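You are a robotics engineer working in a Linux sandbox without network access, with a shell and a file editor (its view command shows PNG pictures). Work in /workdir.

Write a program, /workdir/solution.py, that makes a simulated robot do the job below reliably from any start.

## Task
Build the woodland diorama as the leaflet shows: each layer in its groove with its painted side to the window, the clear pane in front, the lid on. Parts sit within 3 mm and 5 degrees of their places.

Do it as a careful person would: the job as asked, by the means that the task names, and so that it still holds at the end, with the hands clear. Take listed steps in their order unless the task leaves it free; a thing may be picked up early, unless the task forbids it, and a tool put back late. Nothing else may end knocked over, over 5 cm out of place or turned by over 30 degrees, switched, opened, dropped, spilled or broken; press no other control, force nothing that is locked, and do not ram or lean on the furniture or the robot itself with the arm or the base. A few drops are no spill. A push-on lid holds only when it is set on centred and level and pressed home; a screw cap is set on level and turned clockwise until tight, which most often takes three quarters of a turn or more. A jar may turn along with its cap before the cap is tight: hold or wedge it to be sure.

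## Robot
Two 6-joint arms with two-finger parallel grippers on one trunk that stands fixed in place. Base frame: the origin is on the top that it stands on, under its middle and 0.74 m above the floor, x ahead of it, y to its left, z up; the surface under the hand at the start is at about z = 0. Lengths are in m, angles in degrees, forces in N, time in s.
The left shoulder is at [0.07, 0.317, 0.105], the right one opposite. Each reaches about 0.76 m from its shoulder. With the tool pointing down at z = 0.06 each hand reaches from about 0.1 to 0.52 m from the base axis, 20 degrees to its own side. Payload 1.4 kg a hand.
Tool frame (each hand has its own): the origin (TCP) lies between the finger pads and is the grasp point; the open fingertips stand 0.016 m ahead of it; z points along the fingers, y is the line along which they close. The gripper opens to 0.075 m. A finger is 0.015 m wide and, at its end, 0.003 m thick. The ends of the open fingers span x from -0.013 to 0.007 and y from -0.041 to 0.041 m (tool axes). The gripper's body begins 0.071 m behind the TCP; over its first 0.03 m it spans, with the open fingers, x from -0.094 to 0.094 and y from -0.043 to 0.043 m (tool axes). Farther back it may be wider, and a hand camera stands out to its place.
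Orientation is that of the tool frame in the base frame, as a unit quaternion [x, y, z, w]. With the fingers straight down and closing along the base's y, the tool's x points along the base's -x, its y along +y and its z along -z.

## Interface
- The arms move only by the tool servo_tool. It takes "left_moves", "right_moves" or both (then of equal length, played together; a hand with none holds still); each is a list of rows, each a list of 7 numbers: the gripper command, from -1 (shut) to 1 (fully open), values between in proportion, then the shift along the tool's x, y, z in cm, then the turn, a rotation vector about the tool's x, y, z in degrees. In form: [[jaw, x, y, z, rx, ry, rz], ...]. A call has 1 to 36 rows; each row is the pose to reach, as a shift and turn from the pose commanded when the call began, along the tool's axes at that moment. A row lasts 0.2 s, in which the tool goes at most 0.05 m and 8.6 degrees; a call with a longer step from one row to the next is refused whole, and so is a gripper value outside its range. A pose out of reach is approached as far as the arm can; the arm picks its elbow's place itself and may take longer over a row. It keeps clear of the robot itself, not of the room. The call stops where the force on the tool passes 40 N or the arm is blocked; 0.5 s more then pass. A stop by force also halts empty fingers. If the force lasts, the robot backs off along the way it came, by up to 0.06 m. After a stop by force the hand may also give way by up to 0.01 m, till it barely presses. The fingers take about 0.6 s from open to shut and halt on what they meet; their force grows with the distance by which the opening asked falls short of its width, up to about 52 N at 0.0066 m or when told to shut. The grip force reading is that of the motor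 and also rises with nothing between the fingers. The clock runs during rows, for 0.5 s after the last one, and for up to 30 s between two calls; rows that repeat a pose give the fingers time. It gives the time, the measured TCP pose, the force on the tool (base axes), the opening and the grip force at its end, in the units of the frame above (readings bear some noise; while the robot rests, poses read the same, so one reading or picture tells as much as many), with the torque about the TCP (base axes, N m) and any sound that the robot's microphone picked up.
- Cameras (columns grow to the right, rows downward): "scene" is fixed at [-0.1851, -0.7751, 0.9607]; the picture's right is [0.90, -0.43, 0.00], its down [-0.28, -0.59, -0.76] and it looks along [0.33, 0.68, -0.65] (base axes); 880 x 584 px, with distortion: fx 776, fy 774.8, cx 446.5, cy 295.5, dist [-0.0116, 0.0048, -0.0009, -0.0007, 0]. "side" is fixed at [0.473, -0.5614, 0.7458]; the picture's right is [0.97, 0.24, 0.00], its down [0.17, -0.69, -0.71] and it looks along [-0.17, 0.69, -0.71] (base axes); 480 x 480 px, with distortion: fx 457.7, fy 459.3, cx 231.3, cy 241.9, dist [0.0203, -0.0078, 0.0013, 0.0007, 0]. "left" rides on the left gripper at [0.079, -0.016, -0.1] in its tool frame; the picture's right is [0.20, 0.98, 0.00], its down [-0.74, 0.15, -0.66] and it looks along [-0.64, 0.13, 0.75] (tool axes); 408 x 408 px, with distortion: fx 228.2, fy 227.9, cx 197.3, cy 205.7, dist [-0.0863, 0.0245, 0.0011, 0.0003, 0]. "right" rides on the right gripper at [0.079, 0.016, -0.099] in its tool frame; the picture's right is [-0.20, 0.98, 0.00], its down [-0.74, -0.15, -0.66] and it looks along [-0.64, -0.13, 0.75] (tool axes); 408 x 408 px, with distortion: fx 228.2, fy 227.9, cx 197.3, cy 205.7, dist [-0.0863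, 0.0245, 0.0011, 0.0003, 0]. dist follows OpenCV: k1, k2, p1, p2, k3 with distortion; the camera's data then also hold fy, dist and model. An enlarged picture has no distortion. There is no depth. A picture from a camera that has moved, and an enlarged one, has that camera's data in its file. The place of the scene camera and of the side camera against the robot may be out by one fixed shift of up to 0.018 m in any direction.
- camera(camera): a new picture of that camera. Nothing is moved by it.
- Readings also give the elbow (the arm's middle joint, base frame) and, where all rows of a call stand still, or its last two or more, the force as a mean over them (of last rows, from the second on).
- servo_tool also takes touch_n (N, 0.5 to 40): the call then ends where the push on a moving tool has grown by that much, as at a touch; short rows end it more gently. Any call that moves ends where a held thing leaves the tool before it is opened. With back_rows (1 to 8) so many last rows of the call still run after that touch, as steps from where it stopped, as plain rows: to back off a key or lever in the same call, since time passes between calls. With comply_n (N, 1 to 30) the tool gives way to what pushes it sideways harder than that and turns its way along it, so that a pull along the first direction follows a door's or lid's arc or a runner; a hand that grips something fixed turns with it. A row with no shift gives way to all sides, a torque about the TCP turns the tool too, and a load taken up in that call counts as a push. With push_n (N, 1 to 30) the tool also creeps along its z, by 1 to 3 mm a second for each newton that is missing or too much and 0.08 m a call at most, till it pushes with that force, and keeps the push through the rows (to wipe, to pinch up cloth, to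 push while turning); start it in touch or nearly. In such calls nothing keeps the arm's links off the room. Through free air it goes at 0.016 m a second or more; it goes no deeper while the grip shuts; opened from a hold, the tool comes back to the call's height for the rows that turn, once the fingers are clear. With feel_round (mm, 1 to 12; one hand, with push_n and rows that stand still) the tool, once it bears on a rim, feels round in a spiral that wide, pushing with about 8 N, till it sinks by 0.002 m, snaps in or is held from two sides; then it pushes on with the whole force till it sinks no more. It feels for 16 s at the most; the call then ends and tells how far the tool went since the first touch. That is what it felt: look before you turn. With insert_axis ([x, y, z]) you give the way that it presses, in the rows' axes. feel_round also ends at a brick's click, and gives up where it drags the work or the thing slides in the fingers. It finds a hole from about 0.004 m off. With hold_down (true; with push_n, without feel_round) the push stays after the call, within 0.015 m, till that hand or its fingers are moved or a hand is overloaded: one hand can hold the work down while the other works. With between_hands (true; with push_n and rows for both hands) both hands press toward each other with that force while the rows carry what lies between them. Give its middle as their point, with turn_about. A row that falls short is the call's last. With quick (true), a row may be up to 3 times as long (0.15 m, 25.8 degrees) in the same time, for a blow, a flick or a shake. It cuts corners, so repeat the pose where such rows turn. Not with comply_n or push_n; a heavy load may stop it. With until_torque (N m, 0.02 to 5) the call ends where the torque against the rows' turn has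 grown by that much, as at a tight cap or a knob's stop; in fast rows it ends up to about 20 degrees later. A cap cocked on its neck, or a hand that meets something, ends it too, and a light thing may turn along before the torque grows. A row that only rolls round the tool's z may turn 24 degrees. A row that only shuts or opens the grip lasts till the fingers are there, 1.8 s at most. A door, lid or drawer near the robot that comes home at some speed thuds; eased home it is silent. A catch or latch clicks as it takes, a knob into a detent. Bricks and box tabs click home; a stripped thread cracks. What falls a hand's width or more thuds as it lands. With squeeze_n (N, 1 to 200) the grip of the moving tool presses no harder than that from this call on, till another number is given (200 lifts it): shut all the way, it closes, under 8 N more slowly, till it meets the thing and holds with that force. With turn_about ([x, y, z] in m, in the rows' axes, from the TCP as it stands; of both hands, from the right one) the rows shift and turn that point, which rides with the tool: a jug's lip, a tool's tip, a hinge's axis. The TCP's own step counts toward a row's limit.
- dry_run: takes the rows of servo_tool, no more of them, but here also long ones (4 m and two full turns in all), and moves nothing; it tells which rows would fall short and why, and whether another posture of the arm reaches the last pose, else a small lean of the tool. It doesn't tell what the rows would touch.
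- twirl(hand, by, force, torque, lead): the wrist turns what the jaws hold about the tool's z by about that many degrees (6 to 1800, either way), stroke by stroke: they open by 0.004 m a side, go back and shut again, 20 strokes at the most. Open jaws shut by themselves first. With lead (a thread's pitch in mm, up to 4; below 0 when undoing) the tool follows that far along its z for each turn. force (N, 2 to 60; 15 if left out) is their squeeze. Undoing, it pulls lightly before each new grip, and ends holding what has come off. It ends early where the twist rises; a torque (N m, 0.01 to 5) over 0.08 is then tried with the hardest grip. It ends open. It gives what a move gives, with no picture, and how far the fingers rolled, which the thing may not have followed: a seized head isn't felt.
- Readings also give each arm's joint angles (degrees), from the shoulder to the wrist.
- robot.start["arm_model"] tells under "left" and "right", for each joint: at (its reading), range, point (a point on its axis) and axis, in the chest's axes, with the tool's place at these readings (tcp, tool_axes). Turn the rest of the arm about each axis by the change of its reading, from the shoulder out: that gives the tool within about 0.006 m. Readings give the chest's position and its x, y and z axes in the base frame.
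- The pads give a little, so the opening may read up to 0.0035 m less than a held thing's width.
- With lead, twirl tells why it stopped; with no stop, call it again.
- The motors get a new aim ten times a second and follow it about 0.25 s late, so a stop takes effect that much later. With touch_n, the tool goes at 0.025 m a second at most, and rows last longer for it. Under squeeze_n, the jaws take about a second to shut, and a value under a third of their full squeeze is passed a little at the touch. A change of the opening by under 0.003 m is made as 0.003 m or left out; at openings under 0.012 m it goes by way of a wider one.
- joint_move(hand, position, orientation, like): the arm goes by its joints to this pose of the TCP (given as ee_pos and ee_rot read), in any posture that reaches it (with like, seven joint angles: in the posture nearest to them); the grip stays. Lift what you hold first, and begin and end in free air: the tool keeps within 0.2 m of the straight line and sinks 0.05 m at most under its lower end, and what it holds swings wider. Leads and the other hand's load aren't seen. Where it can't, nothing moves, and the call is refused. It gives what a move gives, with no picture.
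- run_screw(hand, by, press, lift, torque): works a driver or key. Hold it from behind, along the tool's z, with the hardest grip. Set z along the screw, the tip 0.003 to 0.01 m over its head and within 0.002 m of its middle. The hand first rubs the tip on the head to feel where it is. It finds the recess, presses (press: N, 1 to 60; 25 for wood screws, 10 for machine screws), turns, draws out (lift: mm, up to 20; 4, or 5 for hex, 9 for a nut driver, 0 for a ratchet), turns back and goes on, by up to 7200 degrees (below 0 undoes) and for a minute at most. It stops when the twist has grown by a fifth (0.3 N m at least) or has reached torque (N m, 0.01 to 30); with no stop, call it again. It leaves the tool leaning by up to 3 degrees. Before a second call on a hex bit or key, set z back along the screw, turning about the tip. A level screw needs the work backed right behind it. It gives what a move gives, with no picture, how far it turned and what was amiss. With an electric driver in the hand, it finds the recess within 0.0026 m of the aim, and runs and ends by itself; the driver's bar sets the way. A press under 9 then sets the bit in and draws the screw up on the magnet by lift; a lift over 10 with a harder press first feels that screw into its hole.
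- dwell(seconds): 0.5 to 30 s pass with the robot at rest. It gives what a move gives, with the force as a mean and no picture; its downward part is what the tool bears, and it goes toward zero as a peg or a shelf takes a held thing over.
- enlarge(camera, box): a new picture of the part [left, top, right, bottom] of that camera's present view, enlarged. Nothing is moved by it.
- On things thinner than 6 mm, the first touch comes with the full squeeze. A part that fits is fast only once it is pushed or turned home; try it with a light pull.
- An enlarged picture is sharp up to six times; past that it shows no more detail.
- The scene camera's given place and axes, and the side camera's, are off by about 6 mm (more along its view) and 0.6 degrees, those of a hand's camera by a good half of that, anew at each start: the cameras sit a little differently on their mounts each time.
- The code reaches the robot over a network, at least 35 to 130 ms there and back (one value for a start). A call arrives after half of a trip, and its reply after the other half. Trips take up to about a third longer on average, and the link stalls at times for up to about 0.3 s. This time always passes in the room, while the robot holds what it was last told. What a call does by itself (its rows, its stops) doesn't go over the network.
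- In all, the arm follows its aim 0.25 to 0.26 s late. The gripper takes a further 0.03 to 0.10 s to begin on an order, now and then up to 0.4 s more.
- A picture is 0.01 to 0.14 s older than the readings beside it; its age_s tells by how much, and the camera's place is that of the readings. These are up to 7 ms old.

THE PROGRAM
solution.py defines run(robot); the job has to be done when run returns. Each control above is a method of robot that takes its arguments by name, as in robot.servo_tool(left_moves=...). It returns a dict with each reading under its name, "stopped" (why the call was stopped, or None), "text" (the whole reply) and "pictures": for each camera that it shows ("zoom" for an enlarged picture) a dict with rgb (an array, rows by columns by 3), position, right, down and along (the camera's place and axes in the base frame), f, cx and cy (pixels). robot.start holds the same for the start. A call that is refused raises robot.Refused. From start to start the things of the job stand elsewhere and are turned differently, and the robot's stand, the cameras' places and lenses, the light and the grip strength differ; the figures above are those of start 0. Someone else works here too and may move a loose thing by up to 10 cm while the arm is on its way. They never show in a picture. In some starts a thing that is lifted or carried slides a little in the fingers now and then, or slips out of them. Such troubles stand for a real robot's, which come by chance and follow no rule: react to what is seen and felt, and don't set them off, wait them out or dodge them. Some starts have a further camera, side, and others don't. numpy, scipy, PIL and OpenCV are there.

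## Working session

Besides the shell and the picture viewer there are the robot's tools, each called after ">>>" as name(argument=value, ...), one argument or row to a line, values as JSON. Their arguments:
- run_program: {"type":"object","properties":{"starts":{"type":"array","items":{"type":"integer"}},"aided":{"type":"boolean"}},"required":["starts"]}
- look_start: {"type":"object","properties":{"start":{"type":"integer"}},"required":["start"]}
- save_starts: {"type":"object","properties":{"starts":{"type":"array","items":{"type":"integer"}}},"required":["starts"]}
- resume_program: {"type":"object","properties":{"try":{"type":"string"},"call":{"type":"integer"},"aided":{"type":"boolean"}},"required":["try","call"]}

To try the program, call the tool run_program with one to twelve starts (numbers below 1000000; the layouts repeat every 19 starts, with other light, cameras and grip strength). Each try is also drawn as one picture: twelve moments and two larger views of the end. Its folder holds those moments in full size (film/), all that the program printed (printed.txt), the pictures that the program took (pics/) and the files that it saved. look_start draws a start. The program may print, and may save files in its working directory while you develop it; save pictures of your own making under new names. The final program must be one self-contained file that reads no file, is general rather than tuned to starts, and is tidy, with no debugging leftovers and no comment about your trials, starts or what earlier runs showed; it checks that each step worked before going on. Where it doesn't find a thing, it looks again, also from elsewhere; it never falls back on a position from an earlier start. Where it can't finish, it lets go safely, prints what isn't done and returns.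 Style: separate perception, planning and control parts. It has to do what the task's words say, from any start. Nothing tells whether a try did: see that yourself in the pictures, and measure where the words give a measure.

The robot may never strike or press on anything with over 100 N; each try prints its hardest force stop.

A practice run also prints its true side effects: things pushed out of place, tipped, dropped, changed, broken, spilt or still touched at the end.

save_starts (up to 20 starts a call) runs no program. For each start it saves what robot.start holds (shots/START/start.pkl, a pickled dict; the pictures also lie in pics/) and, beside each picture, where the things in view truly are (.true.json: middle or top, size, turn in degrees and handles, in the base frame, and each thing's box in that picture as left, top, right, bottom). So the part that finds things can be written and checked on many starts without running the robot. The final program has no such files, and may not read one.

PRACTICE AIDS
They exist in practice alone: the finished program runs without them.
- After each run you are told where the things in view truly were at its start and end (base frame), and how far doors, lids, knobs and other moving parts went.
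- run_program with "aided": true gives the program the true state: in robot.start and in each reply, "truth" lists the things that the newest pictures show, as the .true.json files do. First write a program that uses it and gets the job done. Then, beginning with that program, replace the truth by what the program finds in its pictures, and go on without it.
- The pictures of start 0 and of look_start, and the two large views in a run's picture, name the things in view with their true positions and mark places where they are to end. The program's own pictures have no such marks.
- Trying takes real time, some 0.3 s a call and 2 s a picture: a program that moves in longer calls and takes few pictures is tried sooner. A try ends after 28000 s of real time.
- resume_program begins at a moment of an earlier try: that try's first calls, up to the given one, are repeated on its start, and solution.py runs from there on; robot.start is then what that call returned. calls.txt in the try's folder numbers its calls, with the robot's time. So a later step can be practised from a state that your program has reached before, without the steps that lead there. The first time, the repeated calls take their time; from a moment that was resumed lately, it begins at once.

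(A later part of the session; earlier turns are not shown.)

```bash
cd /workdir && cat src/h_p*.py src/h_u*.py
```

```text
# ======================================================================
# Planning: keeping clear, and paths
# ======================================================================

PATH_CLEARANCE, TRACK_CLEARANCE = 0.022, 0.001
# The robot does not bring a gripper nearer than this to its upper arm or to the plates that the arms stand on.
OWN_ROOM = 0.014


def raised(swivel):
    """A posture high above everything."""
    return np.array([swivel, -10.0, 85, 70, 0, 0])


def ball_gaps(some, others):
    """The least gap between two sets of balls, or stacks of such sets."""
    a, b = some[..., :3], np.swapaxes(others[..., :3], -1, -2)
    squares = np.square(a).sum(-1)[..., None] + np.square(b).sum(-2)[..., None, :] - 2 * a @ b
    return (np.sqrt(squares.clip(0)) - some[..., 3:] - others[..., None, :, 3]).min((-1, -2))


@lru_cache(maxsize=None)
def part_balls(name):
    """Balls that fill a thing's blocks."""
    balls = []
    for middle, half in MODELS[name].blocks:
        grid = corners(*(np.linspace(-reach, reach, int(np.ceil(reach / 0.009)) + 1) for reach in half - half.min()))
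        balls.append(move_balls(middle, np.c_[grid, np.full(len(grid), half.min())]))
    return np.concatenate(balls)


def room_blocks(world):
    """The table, walls just beyond all that is known to be in the room, and the space where missing things may stand."""
    sides = np.concatenate([world.outline(name)[:, 1:2] + both(0.02 if name in SEATS else 0.14) for name in world.riders(None)]
                           + [foot[None, 1:2] + both(0.14) for foot in ARM_FOOT.values()]
                           + [view.pose[1:2, 3:] + both(0.11 * (name in HANDS)) for name, view in world.cameras.items()])
    far, left, right = max([0.5] + [world.outline(name)[:, 0].max() for name in world.riders(None)]), sides.max(), sides.min()
    blocks = [block(both(2), both(2), (-1, 0)), block((far, 2), both(2), both(2)),
              block(both(2), (left, 2), both(2)), block(both(2), (-2, right), both(2))]
    blocks += [(pose(foot * (1, 1, 0)), FOOT_PLATE + OWN_ROOM) for foot in ARM_FOOT.values()]
    if world.missing:
        blocks.append(block((0.2, 2), both(2), (0, POST_TOP if "case" in world.things else 2 * END_OUTSIDE)))
    if world.missing & set(SEATS):
        middle, half = block(both(WALL_OUTSIDE), both(END_OUTSIDE), (0, POST_TOP + 0.07))
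        blocks.append((world.pose("case") @ middle, half))
    return blocks


class Space:
    """The room that one arm has, with its fingers at some opening."""

    def __init__(self, world, hand, opening, without=(), partner=None):
        """Things, or the other hand, named in without do not count; partner stands in for the other arm."""
        self.world, self.hand, self.gripper = world, hand, gripper_balls(hand, opening)
        held = world.riders(hand)
        self.load = np.concatenate([np.zeros((0, 4))] + [
            move_balls(world.relative(name, hand), part_balls(name)) for name in held if name not in without])
        blocks = room_blocks(world) + [(world.pose(name) @ middle, half) for name in world.things
                                       if name not in without and name not in held
                                       for middle, half in MODELS[name].blocks]
        into = inverse(np.array([middle for middle, _ in blocks]))
        self.turns = into[:, :3, :3].transpose(1, 0, 2).reshape(-1, 3).astype(np.float32)
        self.shifts = into[:, :3, 3].T.reshape(-1, 1).astype(np.float32)
        self.halves = np.array([half for _, half in blocks]).T.reshape(-1, 1).astype(np.float32)
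        if partner is None:
            other = OTHER[hand]
            partner = move_balls(pose(ARM_FOOT[other]), FOOT_BALLS) if other in without else world.robot_balls(other)
        self.balls = np.concatenate([POLE_BALLS, partner])

    def block_gaps(self, balls):
        centres = balls[..., :3].reshape(-1, 3).T.astype(np.float32)
        beyond = (np.abs(self.turns @ centres + self.shifts) - self.halves).clip(0)
        squares = np.square(beyond).reshape(3, -1, centres.shape[1]).sum(0).min(0)
        return (np.sqrt(squares).reshape(balls.shape[:-1]) - balls[..., 3]).min(-1)

    def clearance(self, joints):
        carried = np.concatenate([self.gripper, self.load])
        upper, fore, tool = arm_balls(self.hand, joints, carried)
        moving = np.concatenate([upper[..., len(FOOT_BALLS) + 1:, :], fore, tool], -2)
        outer = tool[..., np.linalg.norm(carried[:, :3] - WRIST_IN_TOOL, axis=1) > 0.125, :]
        own = np.minimum(ball_gaps(tool, upper) - OWN_ROOM, ball_gaps(outer, fore) + 0.02)
        return np.min([self.block_gaps(moving), ball_gaps(moving, self.balls), own], 0)

    def margin(self, joints):
        return joint_margin(joints - self.world.bend(self.hand, joints))

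    def path(self, start, goal):
        """Postures to go through by straight moves of the joints. Near a tight end, less room will do."""
        ends = np.array([start, goal])
        end_clearance, end_margin = self.clearance(ends), self.margin(ends).min()

        def free(a, b):
            joints = np.linspace(a, b, int(np.abs((b - a) * [1, 1, 1, 0.6, 0.5, 0.3]).sum() / 2) + 2)
            for part in joints[1::4], np.delete(joints, np.s_[1::4], 0):
                from_ends = np.linalg.norm(part[:, None] - ends, axis=2)
                needed = (end_clearance - 0.002 + room * from_ends / 50).min(1).clip(None, room)
                if self.margin(part).min() < min(2, end_margin - 0.5) or (self.clearance(part) < needed).any():
                    return False
            return True

        for room in PATH_CLEARANCE, PATH_CLEARANCE / 2:
            for share, back in product((0, 0.3, 0.6, 1), (0, 8, 16)):
                a, b = (end + share * (raised(end[0]) - end) - back * np.eye(6)[1] for end in ends)
                if free(start, a) and free(b, goal) and free(a, b):
                    return shortened([start, a, b, goal], free)
            path = grow_trees(start, goal, free)
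            if path:
                return shortened(path, free)
        raise NoWay(f"the {self.hand} arm has no free path")


def grow_trees(start, goal, free):
    """Join two postures by growing a random tree of paths from each."""
    trees = [[start]], [[goal]]
    known = np.array([start, goal, raised(start[0])])

    def nearest(tree, target):
        return tree[np.linalg.norm([branch[-1] for branch in tree] - target, axis=1).argmin()]

    for attempt in range(2000):
        room = 20 + attempt / 25
        target = RANDOM.uniform(np.maximum(known.min(0) - room, JOINT_LOW), np.minimum(known.max(0) + room, JOINT_HIGH))
        branch = nearest(trees[attempt % 2], target)
        new = branch[-1] + unit(target - branch[-1]) * RANDOM.choice((4, 10, 20, 40))
        if free(branch[-1], new):
            trees[attempt % 2].append(branch + [new])
            facing = nearest(trees[1 - attempt % 2], new)
            if free(new, facing[-1]):
                path = branch + [new] + facing[::-1]
                return path[::-1] if attempt % 2 else path
    return None


def shortened(path, free):
    kept, index = [path[0]], 0
    while index < len(path) - 1:
        index = next((k for k in range(len(path) - 1, index + 1, -1) if free(path[index], path[k])), index + 1)
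        kept.append(path[index])
    return kept


# ======================================================================
# Planning: grips, the tracks along which parts are lifted and set in,
# and passing a layer from hand to hand
# ======================================================================

# tools: poses of the tool on the part.
Grips = namedtuple("Grips", "tools costs")
# wide, narrow: openings for taking and letting go. lifting, seating: heights above the stand or the
# seat, with the lean that is possible there; at the last three the part is free.
Handling = namedtuple("Handling", "grips width wide narrow lifting seating releases")
BACK_OFF, HOVER, HANDOVER_COST, BARRED = 0.045, 0.005, 7.0, 1e6


def layer_grips():
    """Pinches near an edge, with the tool tilted in the layer's plane."""
    depth, found = 0.012, []
    edges = [(shift(z=LAYER_HEIGHT), (0, 0.025, 0.048), range(-45, 66, 5)),
             (turn("y", 180), (0, 0.04), range(-45, 46, 15))]
    edges += [(shift(side * LAYER_HALF, 0, 0.087) @ turn("y", side * 90), (0,), range(-60, 61, 10)) for side in both(1)]
    for edge, offsets, tilts in edges:
        for offset, flip, tilt in product(sorted({way * size for size in offsets for way in both(1)}), (0, 180), tilts):
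            tool = edge @ shift(offset, 0, -depth) @ turn("z", flip) @ turn("y", 180 + tilt) @ shift(z=-PINCH)
            found.append((tool, 30 * abs(offset) + (tilt / 50) ** 2))
    return Grips(*map(np.array, zip(*found)))


def lid_grips():
    """Pinches on the knob that keep the gripper off the rest of the lid."""
    yaws, tilts = np.array(list(product(range(0, 360, 15), range(-60, 61, 5)))).T
    tools = shift(z=KNOB_MIDDLE) @ turn("z", yaws) @ turn("y", 180 + tilts) @ shift(z=-PINCH)
    balls = move_balls(tools, gripper_balls("left", 2 * KNOB_RADIUS))
    clear = (balls[..., 2] - balls[..., 3]).min(1) > LID_HEIGHT + 0.004
    return Grips(tools[clear], (tilts[clear] / 30) ** 2)


LAYER_HANDLING = Handling(
    layer_grips(), 2 * LAYER_FACE, wide=0.036, narrow=0.013, releases=(0.002, 0.007, 0.013, 0.02),
    lifting=[(0, 0), (0.016, 0), (0.027, 1), (0.033, 5), (0.041, 13), (0.052, 18)],
    seating=[(0.04, 1), (0.06, 2.5), (0.071, 5.5), (0.08, 9), (0.088, 12), (0.102, 18), (0.115, 24)])
LID_HANDLING = Handling(
    lid_grips(), 2 * KNOB_RADIUS, wide=0.06, narrow=0.05, releases=(-0.002,),
    lifting=[(0, 0), (0.01, 0), (0.018, 0), (0.025, 2), (0.035, 5), (0.05, 10)],
    seating=[(0.008, 0), (0.016, 0), (0.024, 0), (0.031, 1), (0.04, 3), (0.05, 6)])


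def handling_of(name):
    return LID_HANDLING if name == "lid" else LAYER_HANDLING


def rising_tracks(hand, name, base, profile):
    """Ways for a part to rise from a pose, each with a cost.

    The wrist cannot point straight down far above the table, so the part may lean: about its
    length as far as the profile (heights and angles) lets it, and higher up about the wrist's axis.
    """
    heights, angles = np.array(profile, float).T
    across = unit(np.cross(base[:3, 3] - ARM_FOOT[hand], UP))
    along = base[:3, 0] * np.sign(base[:3, 0] @ across)
    filling = part_balls(name)[:, :3] @ base[:3, :3].T
    ways = [(share, share * angles[:, None] * along) for share in (0, 0.33, 0.66, 1)]
    ways += [(share, share * (angles[:, None] - 12).clip(0) * across) for share in (0.5, 1.1)]
    for share, turns in ways:
        leans = pose(rotation=Rotation.from_rotvec(turns, degrees=True).as_matrix())
        dip = filling[:, 2].min() - apply(leans, filling)[..., 2].min(1)
        yield pose(base[:3, 3] + (heights + dip)[:, None] * UP) @ leans @ pose(rotation=base[:3, :3]), 2 * share


def track_costs(space, track, tools, least_margin):
    """For each grip, how awkward it is to take a part along a track."""
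    joints = solve_joints(space.hand, track[None] @ tools[:, None])
    margin, clearance = space.margin(joints).min(1), np.full(len(tools), -1.0)
    for index in np.nonzero(margin > least_margin)[0]:
        clearance[index] = space.clearance(joints[index, [0, 1, -3, -1]]).min()
    costs = (8 - margin).clip(0) / 2.5 + (0.005 - clearance).clip(0) * 800
    return np.where(clearance > TRACK_CLEARANCE, costs, BARRED)


def best_tracks(space, name, options, tools, least_margin):
    """For each grip, the cheapest of some tracks and its cost."""
    costs, tracks = np.full(len(tools), BARRED), [None] * len(tools)
    for track, extra in sorted(options, key=lambda option: option[1]):
        hopeful = np.nonzero(costs > extra + 0.3)[0]
        if len(hopeful) and space.block_gaps(move_balls(track[-3:], part_balls(name))).min() > 0.002:
            for index, cost in zip(hopeful, extra + track_costs(space, track, tools[hopeful], least_margin)):
                if cost < costs[index]:
                    costs[index], tracks[index] = cost, track
    return costs, tracks


def lifting_tracks(world, hand, name, tools, least_margin=2.5):
    """Tracks that lift a part above its neighbours or, failing that, just out of its stand."""
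    handling, base = handling_of(name), world.pose(name)
    space = Space(world, hand, handling.wide, (name, OTHER[hand]))
    crowded = any(gap(base, world.pose(other))[0] < 0.1 for other in LAYERS if other != name and other in world.things)
    options = [(track, cost + 3 * crowded) for track, cost in rising_tracks(hand, name, base, handling.lifting)]
    if crowded:
        options += rising_tracks(hand, name, base, handling.lifting + [(0.075, 20), (0.1, 25), (0.122, 30)])
    return best_tracks(space, name, options, tools, least_margin)


def seating_tracks(world, hand, name, tools, least_margin=2.5):
    """Tracks from where a part is let go, at or a little above its seat, to the air above the case."""
    handling, seat = handling_of(name), world.pose("case") @ SEATS[name]
    space = Space(world, hand, handling.narrow, (name, OTHER[hand]))
    options = [(track, 1.5 * cost + 150 * release) for release in handling.releases
               for track, cost in rising_tracks(hand, name, seat, [(release, 0)] + handling.seating)]
    return best_tracks(space, name, options, tools, least_margin)


def lifting_track(world, hand, name, tool):
    """The tool's poses for lifting a part with a chosen grip."""
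    track = lifting_tracks(world, hand, name, tool[None], -1)[1][0]
    if track is None:
        raise NoWay(f"the {name} is out of reach")
    return track @ tool


def seating_track(world, hand, name, tool):
    """The tool's poses for seating a part with a chosen grip, from the last to the first, or None."""
    track = seating_tracks(world, hand, name, tool[None], 0.5)[1][0]
    return None if track is None else track @ tool


@lru_cache(maxsize=None)
def meeting_places():
    """Poses for a layer between the arms, and each hand's joint margin there with each grip."""
    count = 1200
    x, y, z, yaw, lean, swing = RANDOM.uniform((0.2, -0.15, 0.2, -140, -10, -70), (0.45, 0.15, 0.42, -40, 110, 70),
                                               (count, 6)).T
    places = on_table(x, y, yaw, z) @ turn("x", lean) @ turn("y", swing) @ shift(z=-LAYER_HEIGHT / 2)
    return places, {hand: np.array([joint_margin(solve_joints(hand, places @ tool))
                                    for tool in LAYER_HANDLING.grips.tools]) for hand in HANDS}


@lru_cache(maxsize=None)
def grip_shadows():
    """The cells of a layer's plane that the gripper sweeps, with some room, on its way to each grip."""
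    cell, size, tools = 0.005, 150, LAYER_HANDLING.grips.tools
    shadows = np.zeros((len(tools), size, size), np.uint8)
    balls = np.unique(np.r_[gripper_balls("left", 0.0), [(*WRIST_IN_TOOL, 0.06)]] * [1, 0, 1, 1], axis=0)
    for shadow, tool in zip(shadows, tools):
        for x, _, z, radius in move_balls(tool @ shift(z=[0, -BACK_OFF / 2, -BACK_OFF]), balls).reshape(-1, 4) / cell:
            cv2.circle(shadow, (round(x + size / 2), round(z + size / 2)), round(radius + 1.6), 1, -1)
    return shadows.reshape(len(tools), -1).astype(np.float32)


@lru_cache(maxsize=None)
def passing_costs(giver):
    """The cost of passing a layer from each grip of one hand to each grip of the other."""
    margins = meeting_places()[1]
    shared = (margins[giver] > 12).astype(np.float32) @ (margins[OTHER[giver]] > 12).T
    apart = grip_shadows() @ grip_shadows().T == 0
    return np.where(apart & (shared >= 8), HANDOVER_COST + 20 / (shared + 1), BARRED)


def finishing_costs(seating, handovers):
    """For each hand and grip, the cost of seating a layer with at most so many handovers."""
    costs = seating
    for _ in range(handovers):
        costs = {hand: np.minimum(seating[hand],
                                  (passing_costs(hand) + LAYER_HANDLING.grips.costs + costs[OTHER[hand]]).min(1))
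                 for hand in HANDS}
    return costs


def choose_grip(world, name):
    """The hand that should pick a part up, and the tool's pose on the part."""
    grips = handling_of(name).grips
    lifting = {hand: lifting_tracks(world, hand, name, grips.tools)[0] + grips.costs for hand in HANDS}
    seating = {hand: seating_tracks(world, hand, name, grips.tools)[0] for hand in HANDS}
    costs = np.array([lifting[hand] + seating[hand] for hand in HANDS])
    if name in LAYERS and costs.min() > HANDOVER_COST:
        finishing = finishing_costs(seating, 2)
        costs = np.array([lifting[hand] + finishing[hand] for hand in HANDS])
    if costs.min() >= BARRED:
        raise NoWay(f"no grip takes the {name} to its place")
    hand, index = np.unravel_index(costs.argmin(), costs.shape)
    return HANDS[hand], grips.tools[index]


def random_places(count):
    """Poses for a layer between the arms, any way up."""
    middles = RANDOM.uniform((0.2, -0.15, 0.2), (0.45, 0.15, 0.42), (count, 3))
    return pose(middles, Rotation.random(count, RANDOM).as_matrix()) @ shift(z=-LAYER_HEIGHT / 2)


def plan_handover(world, giver, name):
    """Where the giver should hold a layer out, and the other hand's grip on it."""
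    taker, grips, wide = OTHER[giver], LAYER_HANDLING.grips, LAYER_HANDLING.wide
    holding, in_and_out = world.relative(giver, name), shift(z=[0, -BACK_OFF])
    giver_space = Space(world, giver, wide, [taker])
    room = ball_gaps(move_balls(grips.tools, gripper_balls(taker, wide)), move_balls(holding, giver_space.gripper))
    seating = {hand: seating_tracks(world, hand, name, grips.tools)[0] for hand in HANDS}
    costs = finishing_costs(seating, 2)[taker] + grips.costs + 300 * (0.025 - room).clip(0) + BARRED * (room < 0.01)
    places = np.r_[meeting_places()[0], random_places(20000)]
    giving = solve_joints(giver, places @ holding)
    places, giving = places[joint_margin(giving) > 8], giving[joint_margin(giving) > 8]
    for index in np.argsort(costs)[:(costs < BARRED).sum()]:
        ease = np.minimum(joint_margin(solve_joints(taker, places @ grips.tools[index])), joint_margin(giving))
        merits = np.where(ease > 8, ease.clip(None, 20) + 10 * places[:, 2, 2], -BARRED)
        for place in np.argsort(-merits)[:min(12, (ease > 8).sum())]:
            taking = solve_joints(taker, places[place] @ grips.tools[index] @ in_and_out)
            leaving = solve_joints(giver, places[place] @ holding @ in_and_out)
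            partner = np.concatenate(arm_balls(giver, giving[place], giver_space.gripper))
            if (min(joint_margin(taking).min(), joint_margin(leaving).min()) > 6
                    and giver_space.clearance(leaving).min() > 0.03
                    and Space(world, taker, wide, [name], partner).clearance(taking).min() > 0.01):
                return places[place], grips.tools[index]
    raise NoWay(f"the {name} cannot be passed to the other hand")


def first_reachable(space, tools, least_clearance):
    """The index of the first of some rows of tool poses that an arm can go through."""
    joints = solve_joints(space.hand, tools)
    for index in np.nonzero(space.margin(joints).min(1) > 6)[0]:
        if space.clearance(joints[index]).min() > least_clearance:
            return index
    raise NoWay(f"the {space.hand} hand has no room for what it holds")


def setting_index(space, tools):
    """The first of some poses of the tool in which it can set something down and withdraw."""
    return first_reachable(space, np.stack([shift(z=BACK_OFF) @ tools, tools, tools @ shift(z=-BACK_OFF)], 1), 0.004)


def lying_places(name, count=30000):
    """Poses of a part just above the table, the lowest first."""
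    x, y, yaw, spin, tip = RANDOM.uniform((0.1, -0.5, 0, 0, -40), (0.45, 0.5, 360, 360, 90), (count, 5)).T
    flat = turn("x", RANDOM.choice(both(90), count) * (name in LAYERS))
    places = on_table(x, y, yaw) @ turn("x", tip.clip(0)) @ turn("z", spin) @ flat @ inverse(MODELS[name].blocks[0][0])
    heights = apply(places, FALLEN_MODELS[name].bounds)[..., 2]
    return (shift(z=HOVER - heights.min(1)) @ places)[np.argsort(np.ptp(heights, axis=1))]


def showing_posture(world, hand, name):
    """A posture in which a hand holds a part out, with a face toward the other arm."""
    places = random_places(5000)
    toward = unit(ARM_FOOT[OTHER[hand]] + (0.15, 0, 0.4) - places[:, :3, 3])
    merits = np.abs((places[:, :3, 1] * toward).sum(1)) + SIDE[hand] * places[:, 1, 3] + places[:, 2, 2] * (name == "lid") * 3
    tools = places[np.argsort(-merits), None] @ world.relative(hand, name)
    return solve_joints(hand, tools[first_reachable(Space(world, hand, world.opening[hand]), tools, 0.04), 0])


# ======================================================================
# Planning: where a hand's camera should look from
# ======================================================================

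FULL_VIEW = 7.0


def skeleton(hand, joints):
    """A few points along an arm."""
    shoulder, elbow, pitch, _, tool = arm_frames(hand, joints)
    return np.concatenate([apply(shoulder, [(0, 0, 0.16), (0, 0, UPPER_ARM)]), apply(elbow, [(0.12, 0, FOREARM_RISE)]),
                           apply(pitch, [(0, 0, 0), (WRIST_LINK, 0, 0.05)]), apply(tool, [(0, 0, -0.1), (0, 0, -0.02)])], -2)


def looking_postures(world, hand, target, count=60000):
    """Easy postures, most of which have a point in the part of the camera's picture that the fingers leave free."""
    low, high = (-110, -70, 40, -10, -70, -110), (110, 45, 165, 82, 70, 110)
    aside = RANDOM.normal((-14, 0), 13, (count, 2))
    cameras = (pose(target, Rotation.random(count, RANDOM).as_matrix()) @ shift(z=-RANDOM.uniform(0.2, 0.6, count))
               @ turn("x", aside[:, 0]) @ turn("y", aside[:, 1]))
    joints = np.r_[solve_joints(hand, cameras[cameras[:, 2, 3] > 0.15] @ inverse(world.mount(hand))),
                   RANDOM.uniform(low, high, (count // 10, 6))]
    easy = (joint_margin(joints) > 6) & (joints > low).all(1) & (joints < high).all(1)
    return joints[easy][tool_pose(hand, joints[easy])[:, 2, 3] > 0.14]


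def viewpoint(world, hand, points, liking, partner_postures=(), distance=0.3):
    """A posture from which a hand's camera sees some points.

    liking rates the directions from the points to the camera. The other arm is about to go
    through partner_postures, and will be in the last of them while the camera looks.
    """
    other, view = OTHER[hand], world.cameras[hand]
    joints = np.r_[[world.joints(hand)], looking_postures(world, hand, points.mean(0))]
    cameras = tool_pose(hand, joints) @ world.mount(hand)
    pixels = view.pixels((points - cameras[:, None, :3, 3]) @ cameras[:, :3, :3])
    shown = view.holds(pixels, 15) & (pixels[..., 1] < 0.7 * view.size[1])
    away = cameras[:, :3, 3] - points.mean(0)
    stops = np.array([world.joints(other), *partner_postures])
    passing = np.concatenate([stops] + [np.linspace(a, b, 6) for a, b in zip(stops, stops[1:])])
    room = cKDTree(skeleton(other, passing).reshape(-1, 3)).query(skeleton(hand, joints))[0].min(1)
    merit = (liking(unit(away)) - 4 * np.abs(np.linalg.norm(away, axis=1) - distance) - 60 * (0.19 - room).clip(0)
             - np.linalg.norm(joints - joints[0], axis=1) / 400)
    merit[0] += 0.3
    partner = np.concatenate(arm_balls(other, stops, gripper_balls(other, 0.03)[::2]), -2)
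    space = Space(world, hand, FULL_OPENING, partner=partner.reshape(-1, 4))
    best, best_merit = None, -np.inf
    for index in np.argsort(-merit - FULL_VIEW * shown.mean(1)):
        if merit[index] + FULL_VIEW * shown[index].mean() <= best_merit:
            break
        eye = cameras[index, :3, 3]
        balls = np.concatenate([partner[-1], POLE_BALLS, *arm_balls(hand, joints[index], space.gripper)])
        total = merit[index] + FULL_VIEW * (shown[index] & ~behind_balls(points - eye, balls - (*eye, 0))).mean()
        if total > best_merit and space.clearance(joints[index]) > (0.032 if index else PATH_CLEARANCE):
            best, best_merit = joints[index], total
    if best is None:
        raise NoWay(f"the {hand} hand has nowhere to look from")
    return best


# ======================================================================
# Planning: standing the case up if it has been knocked over
# ======================================================================

CASE_OPENING, CASE_LIFT = 0.032, 0.06


def between_stands(world):
    """The place for the case: within reach of both hands, with its window to the robot."""
    return on_table(0.3, np.mean([world.middle(stand)[1] for stand in SLOTS]), -90)


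def case_stands_well(world):
    placed = world.pose("case")
    return world.things["case"].parent is None and placed[2, 2] > 0.999 and placed[0, 1] > 0.7


def case_places(world, count=1500):
    """Free places where the case could stand, the best first, and their costs."""
    moves = RANDOM.normal(0, (0.05, 0.04, 50), (count, 3))
    costs = np.square(moves / (0.05, 0.04, 20)).clip(0, 6).sum(1) + HANDOVER_COST * (np.abs(moves[:, 2]) > 30)
    places, footprint = between_stands(world) @ on_table(*moves.T, HOVER), part_balls("case") * (1.2, 1.2, 1, 1)
    space = Space(world, "left", 0.0, ["case"])
    order = [index for index in np.argsort(costs) if space.block_gaps(move_balls(places[index], footprint)) > 0.004]
    return places[order], costs[order]


def case_grips(count=4000):
    """Deep pinches on the rim of a wall."""
    quarter, flip = RANDOM.integers(4, size=count), RANDOM.choice((0, 180), count)
    offset, tilt = RANDOM.uniform((-0.05, -70), (0.05, 70), (count, 2)).T
    walls = np.where(quarter % 2, RIB_FACE + WALL_OUTSIDE, END_INSIDE + END_OUTSIDE) / 2
    tools = (turn("z", 90 * quarter) @ shift(offset, walls, CASE_RIM - 0.018) @ turn("z", flip) @ turn("y", 180 + tilt)
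             @ shift(z=-PINCH))
    return Grips(tools, 60 * np.abs(offset) + (tilt / 40) ** 2 + np.array([1, 0, 8, 0])[quarter])


def choose_case_grip(world):
    """The hand that should lift the case, and the tool's pose on it."""
    (places, place_costs), grips, options = case_places(world), case_grips(), []
    tools = world.pose("case") @ grips.tools
    for hand in HANDS:
        space, later = (Space(world, hand, CASE_OPENING, [OTHER[hand], *names]) for names in ([], ["case"]))
        joints = solve_joints(hand, np.stack([tools @ shift(z=-BACK_OFF), tools, shift(z=CASE_LIFT) @ tools], 1))
        for index in np.nonzero(space.margin(joints).min(1) > 6)[0]:
            if space.clearance(joints[index, :2]).min() > 0.004:
                with suppress(NoWay):
                    cost = grips.costs[index] + place_costs[setting_index(later, places @ grips.tools[index])]
                    options.append((cost, hand, index))
    if not options:
        raise NoWay("no grip stands the case up")
    _, hand, index = min(options)
    return hand, grips.tools[index]
```

```bash
cd /workdir && cat src/h_r*.py src/i_*.py src/j_*.py
```

```text
# ======================================================================
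# Planning: picking up a layer that has fallen
# ======================================================================

# ways: the tool's poses on the part, from afar to the grip. held: its pose there once the part hangs in the fingers.
# press: how far the fingertips are pushed on into the ground if they get down to it.
Holds = namedtuple("Holds", "ways held opening press costs")
# lift: the shift that frees the part.
Rescue = namedtuple("Rescue", "cost hand way held opening press lift")
GRAZING = 0.003


def rim_frames(count):
    """Random frames on a layer's outline: x along it, z outward, y out of either face."""
    quarter, half = RANDOM.integers(4, size=count), np.array([LAYER_HALF, LAYER_HEIGHT / 2])
    along = RANDOM.uniform(-1, 1, count) * (half[quarter % 2] - 0.008)
    return (shift(z=LAYER_HEIGHT / 2) @ turn("y", 90 * quarter) @ shift(along, 0, half[1 - quarter % 2])
            @ turn("z", RANDOM.choice((0, 180), count)))


def rim_holds(opening=0.024, count=120000):
    """Pinches on the faces. Where the gap under the rim is small, the tool is pitched and one finger scoops."""
    tilt, pitch = RANDOM.normal(0, 22, count).clip(-60, 60), RANDOM.uniform(-25, 62, count).clip(0)
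    overlap, under = 0.004 * 6 ** RANDOM.random(count), RANDOM.uniform(-0.006, 0.009, count).clip(0.003 * (pitch < 25))
    rims, inward = rim_frames(count) @ turn("y", 180), turn("y", tilt)
    depth = shift(z=overlap - FINGERTIP) @ turn("z", RANDOM.choice((0, 180), count))
    tools = shift(y=-LAYER_FACE - under) @ turn("x", pitch) @ inward @ shift(y=opening / 2) @ depth
    before = pose(-(overlap + 0.005)[:, None] * inward[:, :3, 2]) @ tools
    ways = np.concatenate([before[:, None] @ shift(z=[-BACK_OFF, -0.008, -0.002]), tools[:, None]], 1, dtype=np.float32)
    astride = apply(tools, (0, 0, FINGERTIP))[:, 1] + opening / 2 * np.abs(tools[:, 1, 1]) > LAYER_FACE + 0.002
    lever = np.linalg.norm(rims[:, :3, 3] - LAYER_HEIGHT / 2 * UP, axis=1)
    costs = (tilt / 40) ** 2 * (1 + pitch / 20) + pitch / 15 + 0.03 / overlap - 200 * under + 20 * lever
    return Holds((np.float32(rims[:, None]) @ ways)[astride], (rims @ inward @ depth)[astride], opening, 0.0, costs[astride])


@lru_cache(maxsize=None)
def room_map(name):
    """How far each mm of a layer's plane, from 0.1 m before its origin on, is from its material."""
    steps, eye = np.arange(-100, 150) / 1000, np.array([0, -100.0, 0])
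    free = np.isinf(FALLEN_MODELS[name].first_hit(eye, corners(steps, [0], steps) - eye)[0]).reshape(len(steps), -1)
    return cv2.distanceTransform(np.uint8(free), cv2.DIST_L2, 5) / 1000


def room_at(name, points):
    cells = np.int32(1000 * points + 100.5).clip(0, len(room_map(name)) - 1)
    return room_map(name)[cells[..., 0], cells[..., 2]]


def bar_holds(name, opening, count=12000):
    """Pinches across a bar of the frame, with one finger in the window."""
    rims, steps = rim_frames(count), np.arange(1, 50) / 1000
    width = steps[(room_at(name, apply(rims, -steps[:, None] * UP)) > 0).argmax(1)]
    fitting = np.abs(opening - width - 0.019) < 0.007
    rims, width, count = rims[fitting], width[fitting], fitting.sum()
    tilt, pitch = RANDOM.normal(0, (22, 7), (count, 2)).clip(-45, 45).T
    through, fingers = RANDOM.uniform(-0.006, 0.008, count).clip(0), finger_balls(opening)
    tools = turn("x", 90) @ turn("z", RANDOM.choice((0, 180), count)) @ turn("x", pitch) @ turn("y", tilt)
    tips = move_balls(tools @ shift(z=-FINGERTIP), fingers[fingers[:, 2] > PINCH])
    rise = (tips[..., 3] - tips[..., 1]).max(1) - LAYER_FACE - through
    tools = rims @ shift(0, rise, -width / 2) @ tools @ shift(z=-FINGERTIP)
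    balls = move_balls(tools, fingers)
    room = np.hypot(room_at(name, balls[..., :3]), (np.abs(balls[..., 1]) - LAYER_FACE).clip(0)) - balls[..., 3]
    free = room.min(1) > 0.0015
    costs = 4 + (tilt / 30) ** 2 + (pitch / 6) ** 2 - 300 * through + 600 * (0.004 - room.min(1)).clip(0)
    return Holds(tools[free, None] @ shift(z=[-BACK_OFF, -0.018, -0.008, 0]), tools[free], opening, GRAZING, costs[free])


def reachable_holds(space, placed, holds, count=12):
    """The cheapest holds that an arm can get to, each with its cost. The fingertips may graze what is below."""
    joints = solve_joints(space.hand, placed @ holds.ways[:, -1])
    order = np.nonzero(joint_margin(joints) > 0)[0]
    costs = holds.costs[order] + (12 - space.margin(joints[order])).clip(0) / 4
    tips, needed, found = space.gripper[space.gripper[:, 2] > PINCH][::2], GRAZING + 0.0005 - holds.press / 2, []
    for batch in np.array_split(np.argsort(costs), len(order) // 150 + 1) if len(order) else ():
        ways = shift(z=[0, 0, GRAZING, GRAZING]) @ placed @ holds.ways[order[batch]]
        joints = solve_joints(space.hand, ways)
        clearance = np.where(space.margin(joints).min(1) > 3, space.block_gaps(move_balls(ways[:, -1], tips)), -1)
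        for step in -1, 0, 2, 1:
            hopeful = clearance > needed
            if hopeful.any():
                clearance[hopeful] = np.minimum(clearance[hopeful], space.clearance(joints[hopeful, step]))
        found += [(order[index], costs[index]) for index in batch[clearance > needed]]
        if len(found) >= count:
            break
    return found[:count]


def best_lift(space, name, tool, held):
    """The shift that frees a part best from a pose of the tool, and its cost."""
    normal = (tool @ inverse(held))[:3, 1]
    slants = np.r_[np.outer((0, -0.15, 0.15, -0.5, 0.5), normal), np.c_[circle(0.5)[::2], np.zeros(6)]]
    lifts = np.concatenate([length * unit(UP + slants) for length in (0.03, 0.06, 0.09, 0.13)])
    tools = pose(lifts[:, None] * np.array([[0.2], [0.6], [1]])) @ tool
    joints = solve_joints(space.hand, tools)
    easy = space.margin(joints).min(1) > 2
    if not easy.any():
        return UP, BARRED
    gaps = space.block_gaps(move_balls(tools[easy] @ inverse(held), part_balls(name)))
    costs = ((gaps < 0) @ (0.5, 1, 10) + 150 * (0.02 - gaps[:, -1]).clip(0) + 12 * (1 - unit(lifts[easy])[:, 2])
             + BARRED * (space.clearance(joints[easy]).min(1) < 0.002))
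    return lifts[easy][costs.argmin()], costs.min()


def grounded(world, name):
    """A loose part's pose, raised or lowered a little so that it just touches what it rests on."""
    rises = np.linspace(-0.004, 0.004, 17)
    poses = shift(z=rises) @ world.pose(name)
    gaps = Space(world, "left", 0.0, [name]).block_gaps(move_balls(poses, part_balls(name)))
    return poses[(np.abs(gaps) + 0.3 * np.abs(rises)).argmin()]


def plan_rescue(world, name):
    """The best way for either hand to pick up a layer, wherever it lies or leans."""
    placed, options = grounded(world, name), []
    for holds, hand in product([rim_holds(), bar_holds(name, 0.028), bar_holds(name, 0.042)], HANDS):
        space = Space(world, hand, holds.opening, (name, OTHER[hand]))
        for index, cost in reachable_holds(space, placed, holds):
            tool = placed @ holds.ways[index, -1]
            lift, lift_cost = best_lift(space, name, tool, holds.held[index])
            press = holds.press * (space.block_gaps(move_balls(shift(z=-0.0015) @ tool, space.gripper)) < 0)
            options.append(Rescue(cost + lift_cost, hand, holds.ways[index], holds.held[index], holds.opening, press, lift))
    best = min(options, key=lambda option: option.cost, default=None)
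    if best is None or best.cost >= BARRED:
        raise NoWay(f"the fingers cannot get at the {name}")
    return best


# ======================================================================
# Planning: a layer without a window that lies flat cannot be pinched. Both
# hands lift it by its edges and lay it across standing layers.
# ======================================================================

# track: poses of a frame under the layer's middle, with z up and x toward the left hand. tools: their poses in it.
Hoist = namedtuple("Hoist", "track tools")
CARRYING_HEIGHT, STAND_OFF = POST_TOP + 0.022, 0.008


@lru_cache(maxsize=None)
def edge_pushes(count=4000):
    """Poses in which a corner of the shut fingertips meets an edge that faces +x; the most upright come first."""
    yaw, lean, tilt = RANDOM.uniform((0, -25, -50), (360, 25, 50), (count, 3)).T
    turns = turn("z", yaw) @ turn("x", lean) @ turn("y", 180 + tilt)
    tips = apply(turns, np.r_[corners((-0.006, 0.004), both(0.003), [FINGERTIP]), corners((-0.016, 0.005), both(0.005), [0.004])])
    corner = tips[np.arange(count), tips[..., 0].argmin(1)]
    height = corner[:, 2] - tips[..., 2].min(1)
    tools = (pose(height[:, None] * UP - corner) @ turns)[height < 0.0022]
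    return tools[np.argsort(tools[:, 2, 2])]


def underside(placed):
    """A frame under the middle of a lying layer, with z up."""
    return placed @ shift(z=LAYER_HEIGHT / 2) @ turn("x", -90 * np.sign(placed[2, 1])) @ shift(z=-LAYER_FACE)


def shelves(world):
    """Points on top of two standing layers where a lying one would jut out over their ends."""
    tops = [world.pose(name) @ shift(z=LAYER_HEIGHT) for stand in ("case", *SLOTS) for name in world.riders(stand)
            if name in LAYERS]
    return [(a[:3, 3] + b[:3, 3]) / 2 + along * a[:3, 0] for a, b in combinations(tops, 2) for along in both(0.04)
            if 0.035 < gap(a, b)[0] < 0.05]


def plan_hoist(world, name, placed):
    """How both hands take a layer from a pose in which it lies to a shelf, or None."""
    spaces = {hand: Space(world, hand, 0.0, (name, OTHER[hand])) for hand in HANDS}

    def passable(hand, track, tools, room):
        joints = solve_joints(hand, track @ tools[:, None])
        easy = np.nonzero(spaces[hand].margin(joints).min(1) > 4)[0][:150]
        return tools[[index for index in easy if spaces[hand].clearance(joints[index]).min() > room]]

    for quarter in RANDOM.permutation(4):
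        start, half = underside(placed) @ turn("z", 90 * quarter), (LAYER_HALF, LAYER_HEIGHT / 2)[quarter % 2]
        yaw = np.degrees(np.arctan2(start[1, 0], start[0, 0]))
        above, load = on_table(*start[:2, 3], yaw, CARRYING_HEIGHT), move_balls(inverse(start) @ placed, part_balls(name))
        tools = {hand: turn("z", 90 - 90 * SIDE[hand]) @ shift(x=half) @ edge_pushes() for hand in HANDS}
        for hand in HANDS:
            rising = [shift(z=0.006) @ start @ shift(x=SIDE[hand] * STAND_OFF), *subdivided([start, above], 2)]
            tools[hand] = passable(hand, np.array(rising), tools[hand], 0.003)
        for shelf, spin in product(sorted(shelves(world), key=lambda point: np.linalg.norm(point - above[:3, 3])),
                                   (0, -30, 30, -60, 60)) if all(map(len, tools.values())) else ():
            track = [start, above, on_table(*shelf[:2], yaw + spin, CARRYING_HEIGHT), on_table(*shelf[:2], yaw + spin, shelf[2])]
            steps = subdivided(track, 3)[1:-1]
            if spaces["left"].block_gaps(move_balls(steps, load)).min() < 0.002:
                continue
            for pair in product(*(passable(hand, steps[2:], tools[hand], 0.003)[::3] for hand in HANDS)):
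                arms = [np.concatenate(arm_balls(hand, solve_joints(hand, steps[[0, -1]] @ tool), spaces[hand].gripper), -2)
                        for hand, tool in zip(HANDS, pair)]
                if ball_gaps(*arms).min() > 0.03:
                    return Hoist(np.array(track), dict(zip(HANDS, pair)))
    return None


# ======================================================================
# Control: moving the arms so that their true poses are the wanted ones
# ======================================================================

# How far a joint trails its command while it moves, and at most while it sticks.
JOINT_FRICTION = np.array([0.05, 0.18, 0.1, 0.38, 0.42, 0.5])
JOINT_STICTION = np.array([0.3, 0.5, 0.6, 0.8, 0.8, 0.8])
BRISK, CAREFUL, GENTLE = (0.038, 6.5), (0.015, 4.0), (0.005, 1.5)
FULL_SQUEEZE = 200


class Arms:
    def __init__(self, robot, world):
        self.robot, self.world, self.readings = robot, world, robot.start
        self.jaw = dict.fromkeys(HANDS, 1.0)
        self.aim_at_readings()

    def aim_at_readings(self):
        """At the start and after a stop, both arms are commanded to where they are."""
        self.aim = {hand: read_pose(self.readings, hand) for hand in HANDS}
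        self.trim = {hand: np.zeros(6) for hand in HANDS}

    def rows(self, hand, aims):
        twists = pose_to_twist(inverse(self.aim[hand]) @ np.array(aims))
        return np.c_[np.full(len(aims), self.jaw[hand]), 100 * twists[:, :3], np.degrees(twists[:, 3:])].tolist()

    def send(self, aims, **options):
        """Command a row for each of some poses of one hand, or of both."""
        for first in range(0, max(map(len, aims.values())), 36):
            batches = {hand: poses[first:first + 36] for hand, poses in aims.items()}
            try:
                self.readings = self.robot.servo_tool(
                    **{hand + "_moves": self.rows(hand, batch) for hand, batch in batches.items()}, **options)
            except self.robot.Refused as refusal:
                raise Trouble(f"a move was refused: {refusal}") from None
            self.world.note_readings(self.readings)
            self.aim.update({hand: batch[-1] for hand, batch in batches.items()})
            if self.readings["stopped"]:
                self.aim_at_readings()
                raise Trouble(self.readings["stopped"])
            if "hand out of reach" in self.readings["text"]:
                for hand in batches:
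                    self.aim_afresh(hand)
                raise Trouble("a move fell short")

    def aim_afresh(self, hand):
        """After a move that fell short the command is not known. A joint move to where the arm is sets it."""
        self.aim[hand], self.trim[hand] = read_pose(self.readings, hand), np.zeros(6)
        with suppress(self.robot.Refused):
            self.robot.joint_move(hand=hand, position=self.readings[hand + "_ee_pos"],
                                  orientation=self.readings[hand + "_ee_rot"], like=self.readings[hand + "_joint angles"])

    def strain(self, hand):
        """How far something holds the soft arm off its command."""
        return gap(self.aim[hand], read_pose(self.readings, hand))[0]

    def follow(self, paths, pace):
        """Take one arm, or both in step, through true postures; pace is the longest shift and turn of a row."""
        dense, steps = {}, []
        for hand, path in paths.items():
            path = np.array([self.world.motors[hand], *self.world.motors_for(hand, np.array(path))])
            dense[hand] = np.concatenate([np.linspace(a, b, 30, endpoint=False) for a, b in zip(path, path[1:])] + [path[-1:]])
            tools = tool_pose(hand, dense[hand])
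            steps.append(np.max(np.transpose(gap(tools[:-1], tools[1:])) / pace, 1))
        effort = np.r_[0, np.cumsum(np.max(steps, 0) + 1e-6)]
        ease = np.minimum.reduce([np.full(len(effort), 1.0), 0.35 + effort / 2, 0.25 + (effort[-1] - effort) / 2])
        clock = np.r_[0, np.cumsum(np.diff(effort) / ease[1:])]
        ticks, aims = np.linspace(0, clock[-1], int(clock[-1]) + 2), {}
        for hand in paths:
            motors = np.array([np.interp(ticks, clock, joint) for joint in dense[hand].T]).T
            lead = JOINT_FRICTION * np.tanh(np.diff(motors, axis=0) / 0.04)
            aims[hand] = list(tool_pose(hand, (motors[1:] + lead + self.trim[hand]).clip(JOINT_LOW, JOINT_HIGH)))
        bridge = int(np.max([np.divide(gap(self.aim[hand], aims[hand][0]), BRISK) for hand in paths])) + 1
        self.send({hand: [blend(self.aim[hand], poses[0], k / bridge) for k in range(1, bridge)] + poses + poses[-1:] * 2
                   for hand, poses in aims.items()})

    def travel(self, hand, joints, pace=BRISK):
        """Go to a posture by a path that keeps clear of everything."""
        self.trim[hand] = np.zeros(6)
        if not np.allclose(joints, self.world.joints(hand)):
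            space = Space(self.world, hand, self.world.opening[hand])
            self.follow({hand: space.path(self.world.joints(hand), joints)[1:]}, pace)

    def park(self, hand):
        self.travel(hand, raised(SIDE[hand] * 10))

    def glide(self, hand, tools, pace):
        """Take the tool through some poses in straight lines."""
        self.follow({hand: solve_joints(hand, subdivided([self.world.pose(hand), *tools]))}, pace)

    def settle(self, hand, tool, points=((0, 0, 0),)):
        """Work against friction and load until some points, in the tool's frame, are in place. Gives their miss."""
        wanted = self.world.motors_for(hand, solve_joints(hand, tool))
        for gain in 0.8, 0.6, 0.5, 0.5, 0:
            miss = np.linalg.norm(apply(tool, points) - apply(self.world.pose(hand), points), axis=1).max()
            lag = solve_joints(hand, self.aim[hand]) - self.world.motors[hand]
            self.trim[hand] = lag - lag.clip(-JOINT_STICTION, JOINT_STICTION)
            if miss < 0.0023 - 0.0015 * gain or not gain:
                return miss
            motors = self.world.motors[hand] + lag + (gain * (wanted - self.world.motors[hand])).clip(-2, 2)
            self.send({hand: [tool_pose(hand, motors.clip(JOINT_LOW, JOINT_HIGH))] * 3})

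    def open_to(self, hand, opening, squeeze=FULL_SQUEEZE):
        self.jaw[hand], self.trim[hand] = 2 * opening / FULL_OPENING - 1, np.zeros(6)
        self.send({hand: [self.aim[hand]] * 2}, squeeze_n=squeeze)

    def width(self, hand):
        return self.readings[hand + "_width"]

    def empty(self, hand):
        return self.jaw[hand] > -1 or self.width(hand) < 0.0015


# ======================================================================
# Control: taking the cameras to where they can see things
# ======================================================================

NUDGED, ROUGHLY = spread((2, 2, 0), (0, 0, 1)), spread(2, 2)
FAINTEST_FIND = 0.03


def hands_by_nearness(point):
    return HANDS if point[1] > 0 else HANDS[::-1]


class Scout:
    def __init__(self, world, eyes, arms):
        self.world, self.eyes, self.arms = world, eyes, arms

    def cameras(self, first):
        return [first, OTHER[first], *self.eyes.fixed]

    def survey(self):
        """Find everything. Seeing it from several postures also tells how the arms are bent."""
        world, eyes, arms = self.world, self.eyes, self.arms
        for camera in eyes.fixed:
            eyes.take_in(world.cameras[camera])
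        for hand in HANDS:
            above = solve_joints(hand, shift(z=0.025) @ world.pose(hand))
            arms.follow({hand: [above, raised(above[0])]}, BRISK)
        for camera in eyes.fixed:
            eyes.take_in(eyes.whole(camera))
        for y, hand in product((0.2, 0.45, 0.0), HANDS):
            if world.missing or "leaflet" not in world.things:
                patch = corners((0.2, 0.45), SIDE[hand] * y + np.array(both(0.1)), (0, 0.1))
                arms.travel(hand, viewpoint(world, hand, patch, lambda ways: 2 * ways[:, 2]))
                eyes.take_in(eyes.whole(hand))
        if world.missing == {"case"}:
            world.put("case", None, between_stands(world), ON_TABLE)
            self.find_fallen("case")
        if world.missing:
            raise Trouble("not found: " + ", ".join(world.missing))
        glimpses = []
        for hand in HANDS:
            for name in sorted(["case", *SLOTS], key=lambda name: -SIDE[hand] * world.pose(name)[1, 3])[:2]:
                self.point_camera(hand, name)
                view = eyes.whole(hand)
                eyes.take_in(view, name)
                glimpses.append(eyes.glimpse(view))
        for camera, name in product(eyes.fixed, SLOTS):
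            if eyes.marks_in_view(camera, name) > 4 * FEWEST_MARKS:
                view = eyes.close_up(camera, [name] + world.riders(name))
                if eyes.measure(view, name):
                    glimpses.append(eyes.glimpse(view))
        eyes.name_layers(glimpses)

    def point_camera(self, hand, name, slant=0.8):
        world = self.world
        wanted = unit(UP - slant * world.pose(name)[:3, 1])
        points = np.concatenate([world.outline(part) for part in [name] + world.riders(name)])
        with suppress(NoWay):
            self.arms.travel(hand, viewpoint(world, hand, points, lambda ways: 3 * ways @ wanted))

    def post_watcher(self, hand, name, tool, postures=()):
        """Put the other hand out of the way, where its camera will see the part go into the case."""
        world = self.world
        entry = world.pose("case") @ SEATS[name] @ shift(z=handling_of(name).seating[-3][0])
        points = np.r_[apply(entry, MODELS[name].bounds), world.outline("case")[1::2]]
        track, front = seating_track(world, hand, name, tool), -entry[:3, 1]
        postures = [*postures, *(() if track is None else solve_joints(hand, track[[-1, 0, -3]]))]
        self.arms.travel(OTHER[hand], viewpoint(world, OTHER[hand], points,
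                                                lambda ways: 3 * (ways @ front).clip(None, 0.65), postures))

    def confirm(self, names, first_camera, wanted=1):
        for name, seen in zip(names, self.eyes.look(names, self.cameras(first_camera), wanted)):
            if not seen:
                raise Trouble(f"the {name} is not where it was expected")

    def watch(self, name, first_camera, beside=(), wanted=2):
        """Measure a held part, which may have slid in the fingers, and the things beside it."""
        self.world.doubt_grip(name)
        self.confirm([*beside, name], first_camera, wanted)

    def views_of(self, name):
        """Pictures from the cameras as they stand, then from elsewhere."""
        world, eyes, hands = self.world, self.eyes, hands_by_nearness(self.world.middle(name))
        yield from map(eyes.whole, [*eyes.fixed, *hands])
        for slant, hand in product((0.8, 0.1), hands):
            if world.riders(hand):
                self.arms.park(hand)
            else:
                self.point_camera(hand, name, slant)
            yield from map(eyes.whole, [hand, *eyes.fixed])

    def in_place(self, name):
        """Whether the case or a stand is about where it was; None if no camera can tell."""
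        self.world.doubt(name, NUDGED)
        cameras = self.cameras(hands_by_nearness(self.world.middle(name))[0])
        return self.eyes.look([name], cameras, fewest_marks=5 * FEWEST_MARKS)[0]

    def locate(self, name):
        """Make sure where the case or a stand is, and search for it if it was moved."""
        if not self.in_place(name):
            self.find_standing(name)
        self.world.missing.discard(name)

    def find_standing(self, name):
        self.world.missing.add(name)
        if not any(self.eyes.search(view, name) for view in self.views_of(name)):
            raise Trouble(f"the {name} is not to be found")

    def find_in_fingers(self, name, hand):
        """Show a held part to the other hand's camera, and find out how it hangs."""
        world, eyes, arms, other = self.world, self.eyes, self.arms, OTHER[hand]
        arms.park(other)
        arms.travel(hand, showing_posture(world, hand, name))
        glimpses, face = [], world.pose(name)[:3, 1]
        for slant in 0.9, 0.6:
            with suppress(NoWay):
                arms.travel(other, viewpoint(world, other, world.outline(name),
                                             lambda ways: -6 * np.abs(np.abs(ways @ face) - slant)))
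            glimpses += [eyes.glimpse(eyes.enlarged(camera, world.middle(name) + corners(*[both(0.08)] * 3)))
                         for camera in self.cameras(other)[:1 if glimpses else None]]
        found = find_part(name, glimpses, InFingers(world.pose(name), apply(world.pose(hand), PINCH * UP)))[0]
        world.put(name, hand, inverse(world.pose(hand)) @ found, ROUGHLY)
        self.confirm([name], other, 3)

    def look_round(self, site, reach, earlier):
        """Glimpses of a place from directions that differ from each other and from those of earlier glimpses."""
        world, eyes, glimpses = self.world, self.eyes, []
        patch = np.r_[site + corners(*[(-reach, 0, reach)] * 2, [0]), site + corners(both(0.05), both(0.05), [0.07])]
        near, far = hands_by_nearness(site)
        for step, hand in enumerate([near, far if abs(site[1]) < 0.3 else near]):
            used = unit([seen.camera_pose(view.camera)[:3, 3] - site for view, seen in earlier + glimpses
                         if view.camera in HANDS] + [-UP])
            with suppress(NoWay):
                self.arms.travel(hand, viewpoint(
                    world, hand, patch, lambda ways: 6 * ways[:, 2].clip(None, 0.8) - 8 * (ways @ used.T).max(1).clip(0.7),
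                    distance=0.17 + 1.5 * reach))
            for camera in [hand, *eyes.fixed][:None if step else 1]:
                view = eyes.enlarged(camera, site + 1.3 * (patch - site))
                eyes.take_in(view)
                glimpses.append(eyes.glimpse(view))
        return glimpses

    def search_site(self, name, site):
        """Look at a site from afar, then closely at whatever seems to be the part. Gives its pose, or None."""
        glimpses, aim = self.look_round(site, 0.18, []), np.full(3, np.inf)
        for _ in range(4):
            found, score = find_part(name, glimpses, OnGround(FALLEN_MODELS[name], self.world.bodies(name), site))
            middle = apply(found, FALLEN_MODELS[name].middle)
            if np.linalg.norm(middle - aim) < 0.04:
                return found if score > FAINTEST_FIND else None
            glimpses, aim = glimpses[:4] + glimpses[4:][-4:] + self.look_round(middle, 0.08, glimpses), middle
        return None

    def find_fallen(self, name):
        """Search for a part round the place where it was last, then over the rest of the table."""
        world, site = self.world, self.world.middle(name) * (1, 1, 0)
        for hand in hands_by_nearness(site):
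            self.arms.park(hand)
            self.arms.open_to(hand, 0.0)
        others = sorted(corners((0.1, 0.35), (-0.45, -0.15, 0.15, 0.45), [0]), key=lambda other: np.linalg.norm(other - site))
        with world.lacking(name):
            finds = (self.search_site(name, place) for place in [site, *others])
            found = next((find for find in finds if find is not None), None)
        if found is None:
            raise Hopeless(f"the {name} has fallen out of sight")
        if name in EITHER_WAY_ROUND and found[:3, 0] @ world.pose("case")[:3, 0] < 0:
            found = found @ turn("z", 180)
        if name == "case" and found[2, 2] > 0.999:
            world.put(name, None, on_table(*found[:2, 3], heading(found)), ON_TABLE / 3)
        else:
            world.put(name, None, found, ROUGHLY)
        self.confirm([name], hands_by_nearness(world.middle(name))[0], 2)
```

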